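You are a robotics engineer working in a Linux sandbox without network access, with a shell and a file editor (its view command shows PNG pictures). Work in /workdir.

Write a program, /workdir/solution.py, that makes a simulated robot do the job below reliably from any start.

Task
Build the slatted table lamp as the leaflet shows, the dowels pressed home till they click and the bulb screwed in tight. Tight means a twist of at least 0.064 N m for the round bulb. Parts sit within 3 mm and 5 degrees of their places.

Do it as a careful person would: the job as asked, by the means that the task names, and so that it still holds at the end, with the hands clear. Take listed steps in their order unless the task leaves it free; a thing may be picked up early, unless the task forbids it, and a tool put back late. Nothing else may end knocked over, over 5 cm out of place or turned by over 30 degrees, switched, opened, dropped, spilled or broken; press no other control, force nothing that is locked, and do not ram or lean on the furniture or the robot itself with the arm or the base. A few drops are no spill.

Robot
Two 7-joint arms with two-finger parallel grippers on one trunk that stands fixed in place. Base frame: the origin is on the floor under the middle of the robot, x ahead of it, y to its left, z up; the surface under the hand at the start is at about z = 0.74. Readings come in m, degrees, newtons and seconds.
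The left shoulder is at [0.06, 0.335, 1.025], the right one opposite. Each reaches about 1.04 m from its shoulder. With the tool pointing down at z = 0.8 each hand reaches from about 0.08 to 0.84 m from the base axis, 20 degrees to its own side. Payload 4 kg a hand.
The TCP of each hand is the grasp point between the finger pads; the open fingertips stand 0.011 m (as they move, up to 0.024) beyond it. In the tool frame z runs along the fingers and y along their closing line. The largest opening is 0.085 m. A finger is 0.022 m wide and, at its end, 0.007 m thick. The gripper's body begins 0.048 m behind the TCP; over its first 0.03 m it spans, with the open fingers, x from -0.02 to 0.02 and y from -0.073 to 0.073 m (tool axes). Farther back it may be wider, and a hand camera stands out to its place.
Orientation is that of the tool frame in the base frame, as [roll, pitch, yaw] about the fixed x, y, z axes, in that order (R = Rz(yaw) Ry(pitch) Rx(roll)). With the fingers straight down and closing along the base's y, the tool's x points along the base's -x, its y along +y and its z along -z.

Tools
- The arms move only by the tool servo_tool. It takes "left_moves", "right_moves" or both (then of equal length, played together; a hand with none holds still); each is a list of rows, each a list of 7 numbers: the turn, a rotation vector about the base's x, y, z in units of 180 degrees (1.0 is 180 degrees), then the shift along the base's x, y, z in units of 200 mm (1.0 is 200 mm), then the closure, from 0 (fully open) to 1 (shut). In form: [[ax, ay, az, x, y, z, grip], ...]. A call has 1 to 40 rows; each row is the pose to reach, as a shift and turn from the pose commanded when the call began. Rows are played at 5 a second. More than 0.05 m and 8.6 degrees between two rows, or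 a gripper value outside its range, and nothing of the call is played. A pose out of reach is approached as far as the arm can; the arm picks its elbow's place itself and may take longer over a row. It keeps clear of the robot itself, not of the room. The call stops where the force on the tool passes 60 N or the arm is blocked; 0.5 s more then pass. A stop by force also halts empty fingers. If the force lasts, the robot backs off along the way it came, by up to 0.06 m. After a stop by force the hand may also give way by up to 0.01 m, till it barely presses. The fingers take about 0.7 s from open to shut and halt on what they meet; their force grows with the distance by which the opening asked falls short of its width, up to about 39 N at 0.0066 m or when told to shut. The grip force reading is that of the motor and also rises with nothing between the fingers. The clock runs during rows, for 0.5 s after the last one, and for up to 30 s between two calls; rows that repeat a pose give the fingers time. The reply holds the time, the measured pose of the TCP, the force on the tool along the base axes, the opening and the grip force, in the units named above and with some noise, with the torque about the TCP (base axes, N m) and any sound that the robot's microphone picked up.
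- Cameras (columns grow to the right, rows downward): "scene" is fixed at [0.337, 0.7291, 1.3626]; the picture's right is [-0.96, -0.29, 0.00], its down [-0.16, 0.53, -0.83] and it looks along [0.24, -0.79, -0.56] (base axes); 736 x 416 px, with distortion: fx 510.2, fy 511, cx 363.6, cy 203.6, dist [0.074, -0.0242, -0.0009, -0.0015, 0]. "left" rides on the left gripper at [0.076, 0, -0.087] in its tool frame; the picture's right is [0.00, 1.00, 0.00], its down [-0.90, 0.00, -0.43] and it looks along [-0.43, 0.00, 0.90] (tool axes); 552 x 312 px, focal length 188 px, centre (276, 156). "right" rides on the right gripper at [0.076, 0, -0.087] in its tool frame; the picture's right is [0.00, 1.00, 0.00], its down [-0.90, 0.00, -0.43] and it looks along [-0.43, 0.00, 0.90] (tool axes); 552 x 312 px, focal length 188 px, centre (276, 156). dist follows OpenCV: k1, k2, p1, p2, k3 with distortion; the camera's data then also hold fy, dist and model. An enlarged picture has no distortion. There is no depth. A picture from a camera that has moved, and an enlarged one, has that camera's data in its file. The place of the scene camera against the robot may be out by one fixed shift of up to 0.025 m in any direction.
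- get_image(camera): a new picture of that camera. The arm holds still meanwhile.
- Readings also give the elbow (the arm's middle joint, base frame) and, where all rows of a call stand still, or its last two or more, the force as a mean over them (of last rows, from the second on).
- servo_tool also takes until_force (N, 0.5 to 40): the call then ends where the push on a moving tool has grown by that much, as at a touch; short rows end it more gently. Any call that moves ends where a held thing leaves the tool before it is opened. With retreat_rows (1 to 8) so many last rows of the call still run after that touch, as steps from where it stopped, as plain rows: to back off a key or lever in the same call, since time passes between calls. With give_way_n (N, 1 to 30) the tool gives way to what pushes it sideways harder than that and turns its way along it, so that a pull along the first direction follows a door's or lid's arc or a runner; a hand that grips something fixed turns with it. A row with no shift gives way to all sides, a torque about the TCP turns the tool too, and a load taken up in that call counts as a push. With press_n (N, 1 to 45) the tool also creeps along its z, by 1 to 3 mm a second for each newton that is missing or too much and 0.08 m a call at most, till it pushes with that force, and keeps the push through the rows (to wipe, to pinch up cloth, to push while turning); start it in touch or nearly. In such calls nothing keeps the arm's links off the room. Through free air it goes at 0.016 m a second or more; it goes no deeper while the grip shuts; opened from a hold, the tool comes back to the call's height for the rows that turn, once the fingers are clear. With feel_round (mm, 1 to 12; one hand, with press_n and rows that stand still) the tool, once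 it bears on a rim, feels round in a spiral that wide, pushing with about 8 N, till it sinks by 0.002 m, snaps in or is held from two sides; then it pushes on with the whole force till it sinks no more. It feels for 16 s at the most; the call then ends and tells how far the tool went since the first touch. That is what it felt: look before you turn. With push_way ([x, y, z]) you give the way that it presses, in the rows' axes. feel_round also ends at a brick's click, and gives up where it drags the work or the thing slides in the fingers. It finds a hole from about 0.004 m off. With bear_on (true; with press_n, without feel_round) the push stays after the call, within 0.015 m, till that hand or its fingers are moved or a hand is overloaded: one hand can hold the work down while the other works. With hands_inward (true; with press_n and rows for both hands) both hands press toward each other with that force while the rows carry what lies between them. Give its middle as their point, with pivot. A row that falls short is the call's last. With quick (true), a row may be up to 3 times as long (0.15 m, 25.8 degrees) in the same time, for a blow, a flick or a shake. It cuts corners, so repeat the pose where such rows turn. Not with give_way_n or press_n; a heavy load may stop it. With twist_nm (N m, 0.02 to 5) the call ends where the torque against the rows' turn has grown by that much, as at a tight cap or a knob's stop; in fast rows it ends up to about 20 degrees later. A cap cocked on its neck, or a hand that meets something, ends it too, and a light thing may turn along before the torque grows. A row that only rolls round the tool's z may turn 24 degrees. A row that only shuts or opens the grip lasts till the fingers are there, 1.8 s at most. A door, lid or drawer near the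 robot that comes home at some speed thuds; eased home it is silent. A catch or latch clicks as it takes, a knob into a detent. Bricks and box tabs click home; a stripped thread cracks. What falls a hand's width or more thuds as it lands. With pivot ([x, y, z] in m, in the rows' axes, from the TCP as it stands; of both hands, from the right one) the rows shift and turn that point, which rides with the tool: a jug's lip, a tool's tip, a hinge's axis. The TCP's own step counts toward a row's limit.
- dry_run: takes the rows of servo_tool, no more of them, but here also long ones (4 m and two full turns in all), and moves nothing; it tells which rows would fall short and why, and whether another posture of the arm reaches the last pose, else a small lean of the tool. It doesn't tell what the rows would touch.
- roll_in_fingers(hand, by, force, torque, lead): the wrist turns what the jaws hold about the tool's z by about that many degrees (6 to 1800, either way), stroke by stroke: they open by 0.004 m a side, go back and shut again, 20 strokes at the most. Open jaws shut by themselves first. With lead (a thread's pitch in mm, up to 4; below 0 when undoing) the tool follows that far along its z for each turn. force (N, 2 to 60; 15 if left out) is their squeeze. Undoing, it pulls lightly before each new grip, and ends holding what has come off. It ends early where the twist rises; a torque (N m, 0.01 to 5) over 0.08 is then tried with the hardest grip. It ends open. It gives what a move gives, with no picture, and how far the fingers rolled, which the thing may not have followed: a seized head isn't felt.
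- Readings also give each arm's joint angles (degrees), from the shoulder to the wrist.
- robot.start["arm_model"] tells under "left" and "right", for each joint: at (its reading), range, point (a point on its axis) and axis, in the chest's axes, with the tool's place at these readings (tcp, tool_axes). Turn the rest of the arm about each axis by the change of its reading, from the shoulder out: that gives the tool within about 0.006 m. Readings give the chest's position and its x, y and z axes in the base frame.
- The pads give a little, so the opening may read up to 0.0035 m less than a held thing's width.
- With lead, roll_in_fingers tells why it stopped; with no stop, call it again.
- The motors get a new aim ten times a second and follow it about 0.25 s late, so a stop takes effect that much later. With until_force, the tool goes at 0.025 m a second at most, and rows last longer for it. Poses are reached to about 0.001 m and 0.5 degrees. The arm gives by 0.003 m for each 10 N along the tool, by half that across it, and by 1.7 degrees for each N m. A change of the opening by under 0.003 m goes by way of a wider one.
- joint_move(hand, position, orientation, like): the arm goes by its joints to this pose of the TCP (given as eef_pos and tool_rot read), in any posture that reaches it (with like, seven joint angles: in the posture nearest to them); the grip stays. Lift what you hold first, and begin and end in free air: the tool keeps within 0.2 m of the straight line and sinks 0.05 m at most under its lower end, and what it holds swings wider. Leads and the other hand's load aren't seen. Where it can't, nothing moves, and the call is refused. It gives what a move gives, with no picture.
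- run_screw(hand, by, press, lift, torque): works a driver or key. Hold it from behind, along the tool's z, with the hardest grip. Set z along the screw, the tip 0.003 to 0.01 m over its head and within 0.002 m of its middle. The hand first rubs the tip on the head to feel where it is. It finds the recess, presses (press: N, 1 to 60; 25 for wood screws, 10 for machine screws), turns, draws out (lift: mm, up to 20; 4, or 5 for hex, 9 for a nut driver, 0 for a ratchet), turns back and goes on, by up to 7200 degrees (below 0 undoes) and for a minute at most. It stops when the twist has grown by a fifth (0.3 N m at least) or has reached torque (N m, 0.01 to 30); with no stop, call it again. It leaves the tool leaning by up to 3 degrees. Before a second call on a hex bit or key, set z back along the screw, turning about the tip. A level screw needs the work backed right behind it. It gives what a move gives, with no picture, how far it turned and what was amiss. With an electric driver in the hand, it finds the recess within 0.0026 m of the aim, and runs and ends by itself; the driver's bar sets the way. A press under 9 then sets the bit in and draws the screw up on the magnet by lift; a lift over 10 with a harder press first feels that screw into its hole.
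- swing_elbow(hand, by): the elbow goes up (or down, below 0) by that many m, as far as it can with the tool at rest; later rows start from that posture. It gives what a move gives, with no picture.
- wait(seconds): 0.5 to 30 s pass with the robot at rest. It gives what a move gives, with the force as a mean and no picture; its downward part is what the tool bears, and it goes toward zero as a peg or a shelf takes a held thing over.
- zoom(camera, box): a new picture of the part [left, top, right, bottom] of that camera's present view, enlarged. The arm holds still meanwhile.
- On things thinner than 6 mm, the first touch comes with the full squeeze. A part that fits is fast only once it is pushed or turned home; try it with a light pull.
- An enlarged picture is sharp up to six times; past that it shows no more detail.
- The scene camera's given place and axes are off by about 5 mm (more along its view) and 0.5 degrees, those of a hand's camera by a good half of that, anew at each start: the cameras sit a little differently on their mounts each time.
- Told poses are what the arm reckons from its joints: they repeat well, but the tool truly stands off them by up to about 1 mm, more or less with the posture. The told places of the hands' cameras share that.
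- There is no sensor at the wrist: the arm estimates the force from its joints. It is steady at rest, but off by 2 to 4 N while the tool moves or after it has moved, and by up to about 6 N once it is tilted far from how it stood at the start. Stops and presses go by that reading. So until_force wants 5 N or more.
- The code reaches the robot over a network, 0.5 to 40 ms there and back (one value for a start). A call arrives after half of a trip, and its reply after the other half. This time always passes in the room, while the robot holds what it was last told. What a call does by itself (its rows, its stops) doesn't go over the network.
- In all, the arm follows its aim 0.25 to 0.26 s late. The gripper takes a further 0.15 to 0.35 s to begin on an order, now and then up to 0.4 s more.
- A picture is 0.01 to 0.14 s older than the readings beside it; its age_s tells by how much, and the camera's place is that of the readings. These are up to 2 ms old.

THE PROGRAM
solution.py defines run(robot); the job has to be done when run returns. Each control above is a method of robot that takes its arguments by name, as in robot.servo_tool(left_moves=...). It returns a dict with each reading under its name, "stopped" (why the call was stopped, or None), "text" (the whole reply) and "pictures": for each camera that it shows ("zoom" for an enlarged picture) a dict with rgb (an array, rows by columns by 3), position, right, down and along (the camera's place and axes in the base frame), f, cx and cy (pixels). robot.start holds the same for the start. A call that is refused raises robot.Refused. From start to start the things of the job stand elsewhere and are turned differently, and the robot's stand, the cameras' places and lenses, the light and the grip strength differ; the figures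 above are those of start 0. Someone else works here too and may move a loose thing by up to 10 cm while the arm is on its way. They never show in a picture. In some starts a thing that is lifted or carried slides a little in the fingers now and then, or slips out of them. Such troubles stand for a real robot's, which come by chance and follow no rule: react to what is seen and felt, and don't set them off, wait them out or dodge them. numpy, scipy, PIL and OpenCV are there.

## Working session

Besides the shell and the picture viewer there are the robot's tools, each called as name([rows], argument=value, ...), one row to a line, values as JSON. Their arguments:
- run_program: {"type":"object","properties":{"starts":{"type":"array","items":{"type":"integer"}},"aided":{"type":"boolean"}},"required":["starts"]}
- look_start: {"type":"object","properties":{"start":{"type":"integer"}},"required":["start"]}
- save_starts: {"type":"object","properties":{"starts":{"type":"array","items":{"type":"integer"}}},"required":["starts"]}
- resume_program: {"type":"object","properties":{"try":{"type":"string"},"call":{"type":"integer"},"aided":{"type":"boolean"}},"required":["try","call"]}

Start 0 reads:
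t: 0.0
left_eef_pos: [0.4177, 0.191, 1.0751]
left_tool_rot: [-180.0, 0.0, 179.9]
left_contact_force: [0.0, 0.0, 0.0]
left_ft_torque: [0.0, 0.0, 0.0]
left_grip_width: 0.0853
left_grasp_force: 0.1
left_joint angles: [-2.6, 12.3, -29.6, 89.0, 6.1, 80.4, 152.6]
left_elbow: [0.1462, 0.34, 1.4372]
right_eef_pos: [0.4786, -0.2578, 0.9975]
right_tool_rot: [-180.0, 0.0, 180.0]
right_contact_force: [0.0, 0.0, 0.0]
right_ft_torque: [0.0, 0.0, 0.0]
right_grip_width: 0.0853
right_grasp_force: 0.1
right_joint angles: [-33.3, 35.7, -71.5, 91.9, 34.5, 77.8, 137.4]
right_elbow: [0.2561, -0.47, 1.37]
chest position: [-0.0002, 0.0, 1.0247]
chest axes: [[1.0, -0.0004, 0.0], [0.0004, 1.0, 0.0], [0.0, 0.0, 1.0]]
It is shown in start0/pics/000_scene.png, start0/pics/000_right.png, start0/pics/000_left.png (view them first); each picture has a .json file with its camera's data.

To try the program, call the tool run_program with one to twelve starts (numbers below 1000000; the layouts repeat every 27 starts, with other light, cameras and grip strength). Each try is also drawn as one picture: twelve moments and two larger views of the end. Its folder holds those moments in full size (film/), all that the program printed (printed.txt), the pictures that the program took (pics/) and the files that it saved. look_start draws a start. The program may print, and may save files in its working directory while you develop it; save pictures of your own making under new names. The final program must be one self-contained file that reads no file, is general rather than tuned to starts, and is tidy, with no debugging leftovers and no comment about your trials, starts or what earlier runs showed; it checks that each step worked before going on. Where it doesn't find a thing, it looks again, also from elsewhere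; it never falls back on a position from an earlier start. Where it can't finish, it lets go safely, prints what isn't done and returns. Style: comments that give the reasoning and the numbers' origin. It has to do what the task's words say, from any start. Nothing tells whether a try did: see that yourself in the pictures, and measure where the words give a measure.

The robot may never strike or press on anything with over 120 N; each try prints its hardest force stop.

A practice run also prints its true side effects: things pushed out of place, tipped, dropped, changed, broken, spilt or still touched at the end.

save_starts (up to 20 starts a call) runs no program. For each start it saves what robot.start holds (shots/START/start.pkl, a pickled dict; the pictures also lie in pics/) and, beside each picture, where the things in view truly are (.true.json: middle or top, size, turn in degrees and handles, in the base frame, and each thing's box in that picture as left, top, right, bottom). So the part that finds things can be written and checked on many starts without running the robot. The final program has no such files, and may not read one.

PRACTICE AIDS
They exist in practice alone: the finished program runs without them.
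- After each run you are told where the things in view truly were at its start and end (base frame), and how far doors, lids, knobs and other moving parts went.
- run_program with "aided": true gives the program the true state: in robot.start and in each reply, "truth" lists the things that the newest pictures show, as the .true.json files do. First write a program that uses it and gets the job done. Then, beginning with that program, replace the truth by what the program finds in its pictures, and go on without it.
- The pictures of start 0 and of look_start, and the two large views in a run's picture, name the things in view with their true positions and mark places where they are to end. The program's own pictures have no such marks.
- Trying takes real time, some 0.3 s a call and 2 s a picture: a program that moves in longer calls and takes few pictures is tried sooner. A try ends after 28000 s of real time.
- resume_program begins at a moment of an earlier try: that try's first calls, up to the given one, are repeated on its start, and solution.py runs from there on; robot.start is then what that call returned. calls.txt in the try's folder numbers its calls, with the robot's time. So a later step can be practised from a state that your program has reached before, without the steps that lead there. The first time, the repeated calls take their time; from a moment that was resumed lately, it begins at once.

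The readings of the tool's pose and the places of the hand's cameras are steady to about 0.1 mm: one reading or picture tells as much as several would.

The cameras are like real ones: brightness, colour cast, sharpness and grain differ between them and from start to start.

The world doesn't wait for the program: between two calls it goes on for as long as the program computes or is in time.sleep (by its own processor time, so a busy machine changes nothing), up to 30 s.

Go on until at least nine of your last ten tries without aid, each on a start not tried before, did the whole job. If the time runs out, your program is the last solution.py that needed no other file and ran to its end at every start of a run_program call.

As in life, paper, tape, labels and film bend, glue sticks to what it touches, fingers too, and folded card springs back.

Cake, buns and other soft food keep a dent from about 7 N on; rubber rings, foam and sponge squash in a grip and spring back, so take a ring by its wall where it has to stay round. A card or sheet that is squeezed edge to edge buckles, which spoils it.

```bash
cd /workdir; ls -laR . | head -50; cat start0/pics/*.json; nproc; free -g; python3 -c "import cv2, scipy, numpy, sys; print(cv2.__version__, scipy.__version__, numpy.__version__, sys.version)"
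```

```text
.:
total 16
drwxr-xr-x  4 agent agent 4096 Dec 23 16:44 .
drwxr-xr-x 22 root  root  4096 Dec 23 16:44 ..
drwxr-xr-x  2 agent agent 4096 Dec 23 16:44 pics
drwxr-xr-x  3 agent agent 4096 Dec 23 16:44 start0

./pics:
total 8
drwxr-xr-x 2 agent agent 4096 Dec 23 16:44 .
drwxr-xr-x 4 agent agent 4096 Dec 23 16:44 ..

./start0:
total 12
drwxr-xr-x 3 agent agent 4096 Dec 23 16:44 .
drwxr-xr-x 4 agent agent 4096 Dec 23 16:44 ..
drwxr-xr-x 2 agent agent 4096 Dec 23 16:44 pics

./start0/pics:
total 980
drwxr-xr-x 2 agent agent   4096 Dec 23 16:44 .
drwxr-xr-x 3 agent agent   4096 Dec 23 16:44 ..
-rw-r--r-- 1 agent agent    197 Jan  1  1970 000_left.json
-rw-r--r-- 1 agent agent 263418 Jan  1  1970 000_left.png
-rw-r--r-- 1 agent agent    195 Jan  1  1970 000_right.json
-rw-r--r-- 1 agent agent 251669 Jan  1  1970 000_right.png
-rw-r--r-- 1 agent agent    275 Jan  1  1970 000_scene.json
-rw-r--r-- 1 agent agent 460807 Jan  1  1970 000_scene.png
{"position": [0.3413, 0.1912, 1.1623], "right": [0.0021, 1.0, -0.0004], "down": [0.9026, -0.0017, 0.4305], "along": [0.4305, -0.0013, -0.9026], "f": 187.7, "cx": 276.0, "cy": 156.0, "age_s": 0.099}{"position": [0.402, -0.258, 1.0839], "right": [0.0011, 1.0, 0.0001], "down": [0.9027, -0.0011, 0.4305], "along": [0.4305, -0.0004, -0.9027], "f": 187.7, "cx": 276.0, "cy": 156.0, "age_s": 0.095}{"position": [0.337, 0.7291, 1.3626], "right": [-0.9557, -0.2944, 0.0], "down": [-0.1646, 0.5345, -0.829], "along": [0.244, -0.7922, -0.5593], "f": 510.2, "cx": 363.6, "cy": 203.6, "fy": 511.0, "dist": [0.074, -0.0242, -0.0009, -0.0015, 0], "model": "radial", "age_s": 0.083}2
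               total        used        free      shared  buff/cache   available
Mem:               3           0           3           0           0           3
Swap:              0           0           0
4.12.0 1.16.1 2.3.5 3.13.15 (main, Aug  5 2026, 12:25:43) [GCC 15.3.0]
```

View /workdir/start0/pics/000_scene.png

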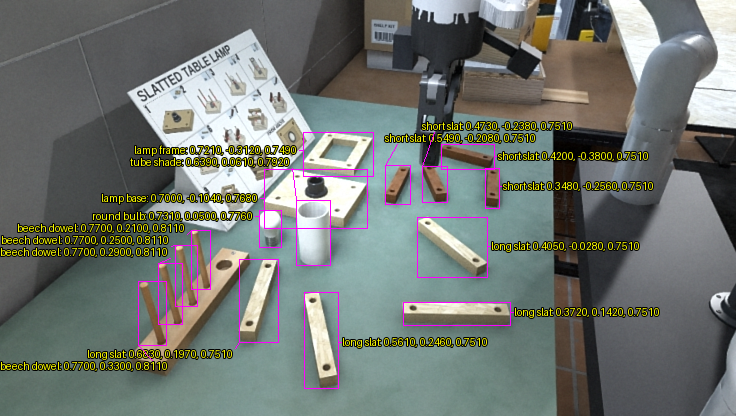

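View /workdir/start0/pics/000_right.png

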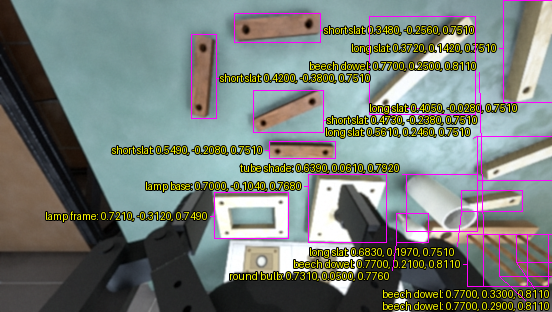

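View /workdir/start0/pics/000_left.png

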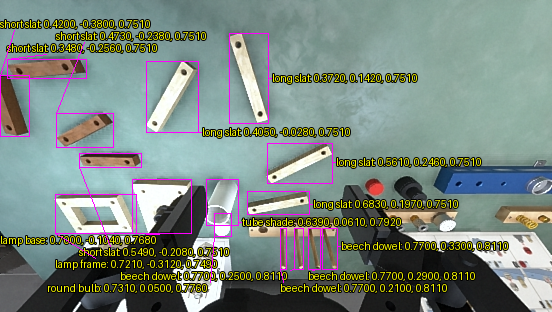

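save_starts(starts=[0,1,2,3,4,5,6,7,8,9,10,11,12,13])

```text
shots/0: start.pkl, pics/000_scene.true.json, pics/000_right.true.json, pics/000_left.true.json
shots/1: start.pkl, pics/000_scene.true.json, pics/000_right.true.json, pics/000_left.true.json
shots/2: start.pkl, pics/000_scene.true.json, pics/000_right.true.json, pics/000_left.true.json
shots/3: start.pkl, pics/000_scene.true.json, pics/000_right.true.json, pics/000_left.true.json
shots/4: start.pkl, pics/000_scene.true.json, pics/000_right.true.json, pics/000_left.true.json
shots/5: start.pkl, pics/000_scene.true.json, pics/000_right.true.json, pics/000_left.true.json
shots/6: start.pkl, pics/000_scene.true.json, pics/000_right.true.json, pics/000_left.true.json
shots/7: start.pkl, pics/000_scene.true.json, pics/000_right.true.json, pics/000_left.true.json
shots/8: start.pkl, pics/000_scene.true.json, pics/000_right.true.json, pics/000_left.true.json
shots/9: start.pkl, pics/000_scene.true.json, pics/000_right.true.json, pics/000_left.true.json
shots/10: start.pkl, pics/000_scene.true.json, pics/000_right.true.json, pics/000_left.true.json
shots/11: start.pkl, pics/000_scene.true.json, pics/000_right.true.json, pics/000_left.true.json
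shots/12: start.pkl, pics/000_scene.true.json, pics/000_right.true.json, pics/000_left.true.json
shots/13: start.pkl, pics/000_scene.true.json, pics/000_right.true.json, pics/000_left.true.json
```

```bash
cd /workdir; cat > solution.py <<'EOF'
import numpy as np, pickle
from PIL import Image
def run(robot):
    s = robot.start
    print({k:(v if k not in ('pictures',) else list(v)) for k,v in s.items()})
    for i,box in enumerate([[120,20,320,240],[130,30,230,130],[200,30,300,130],[170,100,270,200],[220,90,320,190],[180,150,280,240],[250,120,390,270]]):
        r = robot.zoom(camera='scene', box=box)
        print(r['text'])
        p = r['pictures']['zoom']
        print({k:(v if k!='rgb' else v.shape) for k,v in p.items()})
EOF
```

```text
(no output)
```

run_program(starts=[0], aided=true)

```text
start 0: the program ran to its end; ended at 0 s after 7 calls; force stops 0; side effects: none; picture: runs/002_start0/film.png
truly, at the start (base frame, m): lamp base middle [0.7, -0.104, 0.768], turned 177.0 degrees; tube shade middle [0.639, 0.061, 0.792], turned 121.0 degrees; long slat middle [0.372, 0.142, 0.751], turned -164.0 degrees; long slat middle [0.561, 0.246, 0.751], turned -60.0 degrees; short slat middle [0.348, -0.256, 0.751], turned 94.0 degrees; short slat middle [0.549, -0.208, 0.751], turned -91.0 degrees; long slat middle [0.405, -0.028, 0.751], turned -40.0 degrees; long slat middle [0.683, 0.197, 0.751], turned 103.0 degrees; short slat middle [0.473, -0.238, 0.751], turned 114.0 degrees; short slat middle [0.42, -0.38, 0.751], turned 166.0 degrees; lamp frame middle [0.721, -0.312, 0.749], turned 91.0 degrees; beech dowel middle [0.77, 0.33, 0.811], turned 180.0 degrees; beech dowel middle [0.77, 0.29, 0.811], turned 180.0 degrees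; beech dowel middle [0.77, 0.25, 0.811], turned 180.0 degrees; beech dowel middle [0.77, 0.21, 0.811], turned 180.0 degrees; round bulb middle [0.731, 0.05, 0.776], turned -82.0 degrees
truly, at the end (base frame, m): lamp base middle [0.7, -0.104, 0.768], turned 177.0 degrees; tube shade middle [0.639, 0.061, 0.792], turned 121.0 degrees; long slat middle [0.372, 0.142, 0.751], turned -164.0 degrees; long slat middle [0.561, 0.246, 0.751], turned -60.0 degrees; short slat middle [0.348, -0.256, 0.751], turned 94.0 degrees; short slat middle [0.549, -0.208, 0.751], turned -91.0 degrees; long slat middle [0.405, -0.028, 0.751], turned -40.0 degrees; long slat middle [0.683, 0.197, 0.751], turned 103.0 degrees; short slat middle [0.473, -0.238, 0.751], turned 114.0 degrees; short slat middle [0.42, -0.38, 0.751], turned 166.0 degrees; lamp frame middle [0.721, -0.312, 0.749], turned 91.0 degrees; beech dowel middle [0.77, 0.33, 0.811], turned 180.0 degrees; beech dowel middle [0.77, 0.29, 0.811], turned 180.0 degrees; beech dowel middle [0.77, 0.25, 0.811], turned 180.0 degrees; beech dowel middle [0.77, 0.21, 0.811], turned 180.0 degrees; round bulb middle [0.731, 0.05, 0.776], turned -82.0 degrees
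.2576, 0.1147]], 'axis': [[0.0, 0.0, 1.0], [0.549, 0.8358, 0.0], [-0.4881, 0.3206, -0.8118], [-0.4698, 0.6873, 0.554], [-0.7191, -0.662, 0.2115], [-0.6772, 0.7358, 0.0003], [0.0004, -0.0001, 1.0]], 'slides': [False, False, False, False, False, False, False], 'tcp': [0.4786, -0.2576, -0.0274], 'tool_axes': [[-1.0, 0.0003, 0.0004], [0.0003, 1.0, 0.0001], [-0.0004, 0.0001, -1.0]]}}}
1.91 times; it has an f, cx and cy of its own
{'position': array([0.337 , 0.7291, 1.3626]), 'right': array([-0.9557, -0.2944,  0.    ]), 'down': array([-0.1646,  0.5345, -0.829 ]), 'along': array([ 0.244 , -0.7922, -0.5593]), 'f': 975.0, 'cx': 637.8, 'cy': 346.5, 'age_s': 0.08, 'rgb': (416, 736, 3)}
4.21 times; it has an f, cx and cy of its own
{'position': array([0.337 , 0.7291, 1.3626]), 'right': array([-0.9557, -0.2944,  0.    ]), 'down': array([-0.1646,  0.5345, -0.829 ]), 'along': array([ 0.244 , -0.7922, -0.5593]), 'f': 2149.8, 'cx': 1128.9, 'cy': 720.1, 'age_s': 0.09, 'rgb': (416, 736, 3)}
4.21 times; it has an f, cx and cy of its own
{'position': array([0.337 , 0.7291, 1.3626]), 'right': array([-0.9557, -0.2944,  0.    ]), 'down': array([-0.1646,  0.5345, -0.829 ]), 'along': array([ 0.244 , -0.7922, -0.5593]), 'f': 2148.1, 'cx': 841.1, 'cy': 722.2, 'age_s': 0.1, 'rgb': (416, 736, 3)}
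4.19 times; it has an f, cx and cy of its own
{'position': array([0.337 , 0.7291, 1.3626]), 'right': array([-0.9557, -0.2944,  0.    ]), 'down': array([-0.1646,  0.5345, -0.829 ]), 'along': array([ 0.244 , -0.7922, -0.5593]), 'f': 2137.6, 'cx': 963.6, 'cy': 430.5, 'age_s': 0.077, 'rgb': (416, 736, 3)}
4.18 times; it has an f, cx and cy of its own
{'position': array([0.337 , 0.7291, 1.3626]), 'right': array([-0.9557, -0.2944,  0.    ]), 'down': array([-0.1646,  0.5345, -0.829 ]), 'along': array([ 0.244 , -0.7922, -0.5593]), 'f': 2134.1, 'cx': 756.9, 'cy': 472.1, 'age_s': 0.097, 'rgb': (416, 736, 3)}
4.64 times; it has an f, cx and cy of its own
{'position': array([0.337 , 0.7291, 1.3626]), 'right': array([-0.9557, -0.2944,  0.    ]), 'down': array([-0.1646,  0.5345, -0.829 ]), 'along': array([ 0.244 , -0.7922, -0.5593]), 'f': 2369.3, 'cx': 983.1, 'cy': 247.6, 'age_s': 0.074, 'rgb': (416, 736, 3)}
2.78 times; it has an f, cx and cy of its own
{'position': array([0.337 , 0.7291, 1.3626]), 'right': array([-0.9557, -0.2944,  0.    ]), 'down': array([-0.1646,  0.5345, -0.829 ]), 'along': array([ 0.244 , -0.7922, -0.5593]), 'f': 1419.3, 'cx': 488.5, 'cy': 231.5, 'age_s': 0.084, 'rgb': (416, 736, 3)}
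```

```bash
cd /workdir; ls -R runs/002_start0 shots/0; cat runs/002_start0/printed.txt | head -c 7000; echo; cat shots/0/pics/000_scene.true.json
```

```text
runs/002_start0:
calls.txt
film
film.png
pics
printed.txt
solution.py

runs/002_start0/film:
00_0s.png
01_0s.png
02_0s.png
03_0s.png
04_0s.png
05_0s.png
06_0s.png
07_0s.png
08_0s.png
09_0s.png
10_0s.png
11_0s.png

runs/002_start0/pics:
000_left.json
000_left.png
000_right.json
000_right.png
000_scene.json
000_scene.png
001_zoom.json
001_zoom.png
002_zoom.json
002_zoom.png
003_zoom.json
003_zoom.png
004_zoom.json
004_zoom.png
005_zoom.json
005_zoom.png
006_zoom.json
006_zoom.png
007_zoom.json
007_zoom.png

shots/0:
pics
start.pkl

shots/0/pics:
000_left.json
000_left.png
000_left.true.json
000_right.json
000_right.png
000_right.true.json
000_scene.json
000_scene.png
000_scene.true.json
{'stopped': None, 'text': 't: 0.0\nleft_eef_pos: [0.4177, 0.191, 1.0751]\nleft_tool_rot: [-180.0, 0.0, 179.9]\nleft_contact_force: [0.0, 0.0, 0.0]\nleft_ft_torque: [0.0, 0.0, 0.0]\nleft_grip_width: 0.0853\nleft_grasp_force: 0.1\nleft_joint angles: [-2.6, 12.3, -29.6, 89.0, 6.1, 80.4, 152.6]\nleft_elbow: [0.1462, 0.34, 1.4372]\nright_eef_pos: [0.4786, -0.2578, 0.9975]\nright_tool_rot: [-180.0, 0.0, 180.0]\nright_contact_force: [0.0, 0.0, 0.0]\nright_ft_torque: [0.0, 0.0, 0.0]\nright_grip_width: 0.0853\nright_grasp_force: 0.1\nright_joint angles: [-33.3, 35.7, -71.5, 91.9, 34.5, 77.8, 137.4]\nright_elbow: [0.2561, -0.47, 1.37]\nchest position: [-0.0002, 0.0, 1.0247]\nchest axes: [[1.0, -0.0004, 0.0], [0.0004, 1.0, 0.0], [0.0, 0.0, 1.0]]', 't': 0.0, 'left_eef_pos': [0.4177, 0.191, 1.0751], 'left_tool_rot': [-180.0, 0.0, 179.9], 'left_contact_force': [0.0, 0.0, 0.0], 'left_ft_torque': [0.0, 0.0, 0.0], 'left_grip_width': 0.0853, 'left_grasp_force':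 0.1, 'left_joint angles': [-2.6, 12.3, -29.6, 89.0, 6.1, 80.4, 152.6], 'left_elbow': [0.1462, 0.34, 1.4372], 'right_eef_pos': [0.4786, -0.2578, 0.9975], 'right_tool_rot': [-180.0, 0.0, 180.0], 'right_contact_force': [0.0, 0.0, 0.0], 'right_ft_torque': [0.0, 0.0, 0.0], 'right_grip_width': 0.0853, 'right_grasp_force': 0.1, 'right_joint angles': [-33.3, 35.7, -71.5, 91.9, 34.5, 77.8, 137.4], 'right_elbow': [0.2561, -0.47, 1.37], 'chest position': [-0.0002, 0.0, 1.0247], 'chest axes': [[1.0, -0.0004, 0.0], [0.0004, 1.0, 0.0], [0.0, 0.0, 1.0]], 'truth': [{'name': 'lamp base', 'centre': [0.7, -0.104, 0.768], 'size': [0.176, 0.136, 0.056], 'yaw': 177.0, 'tilt': 0, 'foot_top_z': [0.74, 0.796]}, {'name': 'tube shade', 'centre': [0.639, 0.061, 0.792], 'size': [0.056, 0.056, 0.104], 'yaw': 121.0, 'tilt': 0, 'foot_top_z': [0.74, 0.844]}, {'name': 'long slat', 'centre': [0.372, 0.142, 0.751], 'size': [0.164, 0.024, 0.022], 'yaw': -164.0, 'tilt': 0, 'foot_top_z': [0.74, 0.762]}, {'name': 'long slat', 'centre': [0.561, 0.246, 0.751], 'size': [0.164, 0.024, 0.022], 'yaw': -60.0, 'tilt': 0, 'foot_top_z': [0.74, 0.762]}, {'name': 'short slat', 'centre': [0.348, -0.256, 0.751], 'size': [0.124, 0.024, 0.022], 'yaw': 94.0, 'tilt': 0, 'foot_top_z': [0.74, 0.762]}, {'name': 'short slat', 'centre': [0.549, -0.208, 0.751], 'size': [0.124, 0.024, 0.022], 'yaw': -91.0, 'tilt': 0, 'foot_top_z': [0.74, 0.762]}, {'name': 'long slat', 'centre': [0.405, -0.028, 0.751], 'size': [0.164, 0.024, 0.022], 'yaw': -40.0, 'tilt': 0, 'foot_top_z': [0.74, 0.762]}, {'name': 'long slat', 'centre': [0.683, 0.197, 0.751], 'size': [0.164, 0.024, 0.022], 'yaw': 103.0, 'tilt': 0, 'foot_top_z': [0.74, 0.762]}, {'name': 'short slat', 'centre': [0.473, -0.238, 0.751], 'size': [0.124, 0.024, 0.022], 'yaw': 114.0, 'tilt': 0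, 'foot_top_z': [0.74, 0.762]}, {'name': 'short slat', 'centre': [0.42, -0.38, 0.751], 'size': [0.124, 0.024, 0.022], 'yaw': 166.0, 'tilt': 0, 'foot_top_z': [0.74, 0.762]}, {'name': 'lamp frame', 'centre': [0.721, -0.312, 0.749], 'size': [0.164, 0.124, 0.018], 'yaw': 91.0, 'tilt': 0, 'foot_top_z': [0.74, 0.758]}, {'name': 'beech dowel', 'centre': [0.77, 0.33, 0.811], 'size': [0.01, 0.01, 0.13], 'yaw': 180.0, 'tilt': 0, 'foot_top_z': [0.746, 0.876]}, {'name': 'beech dowel', 'centre': [0.77, 0.29, 0.811], 'size': [0.01, 0.01, 0.13], 'yaw': 180.0, 'tilt': 0, 'foot_top_z': [0.746, 0.876]}, {'name': 'beech dowel', 'centre': [0.77, 0.25, 0.811], 'size': [0.01, 0.01, 0.13], 'yaw': 180.0, 'tilt': 0, 'foot_top_z': [0.746, 0.876]}, {'name': 'beech dowel', 'centre': [0.77, 0.21, 0.811], 'size': [0.01, 0.01, 0.13], 'yaw': 180.0, 'tilt': 0, 'foot_top_z': [0.746, 0.876]}, {'name': 'round bulb', 'centre': [0.731, 0.05, 0.776], 'size': [0.04, 0.04, 0.072], 'yaw': -82.0, 'tilt': 0, 'foot_top_z': [0.74, 0.812]}], 'pictures': ['scene', 'right', 'left'], 'arm_model': {'left': {'at': [-2.57, 12.29, -29.57, 88.99, 6.1, 80.38, 152.61], 'range': [[-175.0, 175.0], [-126.0, 126.0], [-175.0, 175.0], [2.0, 145.0], [-175.0, 175.0], [-117.0, 117.0], [-175.0, 175.0]], 'point': [[0.06, 0.33, -0.1284], [0.0598, 0.3354, 0.0], [0.1042, 0.3437, 0.2056], [0.1461, 0.3401, 0.4118], [0.3256, 0.2396, 0.3775], [0.4182, 0.1913, 0.3597], [0.418, 0.1912, 0.1923]], 'axis': [[0.0, 0.0, -1.0], [-0.0448, 0.999, 0.0], [0.2126, 0.0095, 0.9771], [0.4427, 0.8905, -0.105], [0.8747, -0.4547, -0.1678], [0.4612, 0.8873, -0.0002], [-0.0007, 0.0001, -1.0]], 'slides': [False, False, False, False, False, False, False], 'tcp': [0.4179, 0.1912, 0.0502], 'tool_axes': [[-1.0, 0.0013, 0.0007], [0.0013, 1.0, 0.0001], [-0.0007, 0.0001, -1.0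]]}, 'right': {'at': [-33.3, 35.73, -71.54, 91.88, 34.51, 77.8, 137.35], 'range': [[-175.0, 175.0], [-126.0, 126.0], [-175.0, 175.0], [2.0, 145.0], [-175.0, 175.0], [-117.0, 117.0], [-175.0, 175.0]], 'point': [[0.06, -0.33, -0.1284], [0.0571, -0.3345, 0.0], [0.1562, -0.4073, 0.1708], [0.2559, -0.4703, 0.3451], [0.4028, -0.328, 0.3045], [0.4789, -0.2577, 0.2821], [0.4787, -0.2576, 0.1147]], 'axis': [[0.0, 0.0, 1.0], [0.549, 0.8358, 0.0], [-0.4881, 0.3206, -0.8118], [-0.4698, 0.6873, 0.554], [-0.7191, -0.662, 0.2115], [-0.6772, 0.7358, 0.0003], [0.0004, -0.0001, 1.0]], 'slides': [False, False, False, False, False, False, False], 'tcp': [0.4786, -0.2576, -0.0274], 'tool_axes': [[-1.0, 0.0003, 0.0004], [0.0003, 1.0, 0.0001], [-0.0004, 0.0001, -1.0]]}}}
1.91 times; it has an f, cx and cy of its own
{'position': array([0.337 , 0.7291, 1.3626]), 'right': array([-0.9557, -0.2944,  0.    ]), 'down': array([-0.1646,  0.5345, -0.829 ]), 'along': array([ 0.244 , -0.7922, -0.5593]), 'f': 975.0, 'cx': 637.8, 'cy': 346.5, 'age_s': 0.08, 'rgb': (416, 736, 3)}
4.21 times; it has an f, cx and cy of its own
{'position': array([0.337 , 0.7291, 1.3626]), 'right': array([-0.9557, -0.2944,  0.    ]), 'down': array([-0.1646,  0.5345, -0.829 ]), 'along': array([ 0.244 , -0.7922, -0.5593]), 'f': 2149.8, 'cx': 1128.9, 'cy': 720.1, 'age_s': 0.09, 'rgb': (416, 736, 3)}
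4.21 times; it has an f, cx and cy of its own
{'position': array([0.337 , 0.7291, 1.3626]), 'right': array([-0.9557, -0.2944,  0.    ]), 'down': array([-0.1646,  0.5345, -0.829 ]), 'along': array([ 0.244 , -0.7922, -0.5593]), 'f': 2148.1, 'cx': 841.1, 'cy': 722.2, 'age_s': 0.1, 'rgb': (416, 736, 3)}
4.19 times; it has an f, cx and cy of its own
{'position': array([0.337 , 0.7291, 1.3626]), 'right': array([-0.9557, -0.2944,  0.    ]), 'down': array([-0.1646,  0.5345, -0.829 ]), 'along': array([ 0.244 , -0.7922, -0.5593]), 'f': 2137.6, 'cx': 963.6, 'cy': 430.5, 'age_s': 0.077, 'rgb': (416, 736, 3)}
4.18 times; it has an f, cx and cy of its own
{'position': array([0.337 , 0.7291, 1.3626]), 'right': array([-0.9557, -0.2944,  0.    ]), 'down': array([-0.1646,  0.5345, -0.829 ]), 'along': array([ 0.244 , -0.7922, -0.5593]), 'f': 2134.1, 'cx': 756.9, 'cy': 472.1, 'age_s': 0.097, 'rgb': (416, 736, 3)}
4.64 times; it has an f, cx and cy of its own
{'position': array([0.337 , 0.7291, 1.3626]), 'right': array([-0.9557, -0.2944,  0.    ]), 'down': array([-0.1646,  0.5345
{"time_s": 0.0, "things": [{"name": "lamp base", "centre": [0.7, -0.104, 0.768], "size": [0.176, 0.136, 0.056], "yaw": 177.0, "tilt": 0, "foot_top_z": [0.74, 0.796], "box": [264, 169, 367, 228]}, {"name": "tube shade", "centre": [0.639, 0.061, 0.792], "size": [0.056, 0.056, 0.104], "yaw": 121.0, "tilt": 0, "foot_top_z": [0.74, 0.844], "box": [296, 200, 330, 265]}, {"name": "long slat", "centre": [0.372, 0.142, 0.751], "size": [0.164, 0.024, 0.022], "yaw": -164.0, "tilt": 0, "foot_top_z": [0.74, 0.762], "box": [403, 302, 510, 325]}, {"name": "long slat", "centre": [0.561, 0.246, 0.751], "size": [0.164, 0.024, 0.022], "yaw": -60.0, "tilt": 0, "foot_top_z": [0.74, 0.762], "box": [304, 292, 338, 388]}, {"name": "short slat",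 "centre": [0.348, -0.256, 0.751], "size": [0.124, 0.024, 0.022], "yaw": 94.0, "tilt": 0, "foot_top_z": [0.74, 0.762], "box": [485, 168, 499, 208]}, {"name": "short slat", "centre": [0.549, -0.208, 0.751], "size": [0.124, 0.024, 0.022], "yaw": -91.0, "tilt": 0, "foot_top_z": [0.74, 0.762], "box": [385, 165, 410, 204]}, {"name": "long slat", "centre": [0.405, -0.028, 0.751], "size": [0.164, 0.024, 0.022], "yaw": -40.0, "tilt": 0, "foot_top_z": [0.74, 0.762], "box": [417, 217, 487, 277]}, {"name": "long slat", "centre": [0.683, 0.197, 0.751], "size": [0.164, 0.024, 0.022], "yaw": 103.0, "tilt": 0, "foot_top_z": [0.74, 0.762], "box": [239, 259, 278, 342]}, {"name": "short slat", "centre": [0.473, -0.238, 0.751], "size": [0.124, 0.024, 0.022], "yaw": 114.0, "tilt": 0, "foot_top_z": [0.74, 0.762], "box": [422, 166, 447, 202]}, {"name": "short slat", "centre": [0.42, -0.38, 0.751], "size": [0.124, 0.024, 0.022], "yaw": 166.0, "tilt": 0, "foot_top_z": [0.74, 0.762], "box": [441, 144, 494, 169]}, {"name": "lamp frame", "centre": [0.721, -0.312, 0.749], "size": [0.164, 0.124, 0.018], "yaw": 91.0, "tilt": 0, "foot_top_z": [0.74, 0.758], "box": [303, 132, 373, 176]}, {"name": "beech dowel", "centre": [0.77, 0.33, 0.811], "size": [0.01, 0.01, 0.13], "yaw": 180.0, "tilt": 0, "foot_top_z": [0.746, 0.876], "box": [138, 281, 166, 345]}, {"name": "beech dowel", "centre": [0.77, 0.29, 0.811], "size": [0.01, 0.01, 0.13], "yaw": 180.0, "tilt": 0, "foot_top_z": [0.746, 0.876], "box": [158, 263, 182, 324]}, {"name": "beech dowel", "centre": [0.77, 0.25, 0.811], "size": [0.01, 0.01, 0.13], "yaw": 180.0, "tilt": 0, "foot_top_z": [0.746, 0.876], "box": [175, 245, 197, 306]}, {"name": "beech dowel", "centre": [0.77, 0.21, 0.811], "size": [0.01, 0.01, 0.13], "yaw": 180.0, "tilt": 0, "foot_top_z":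 [0.746, 0.876], "box": [191, 230, 210, 289]}, {"name": "round bulb", "centre": [0.731, 0.05, 0.776], "size": [0.04, 0.04, 0.072], "yaw": -82.0, "tilt": 0, "foot_top_z": [0.74, 0.812], "box": [259, 210, 281, 247]}]}
```

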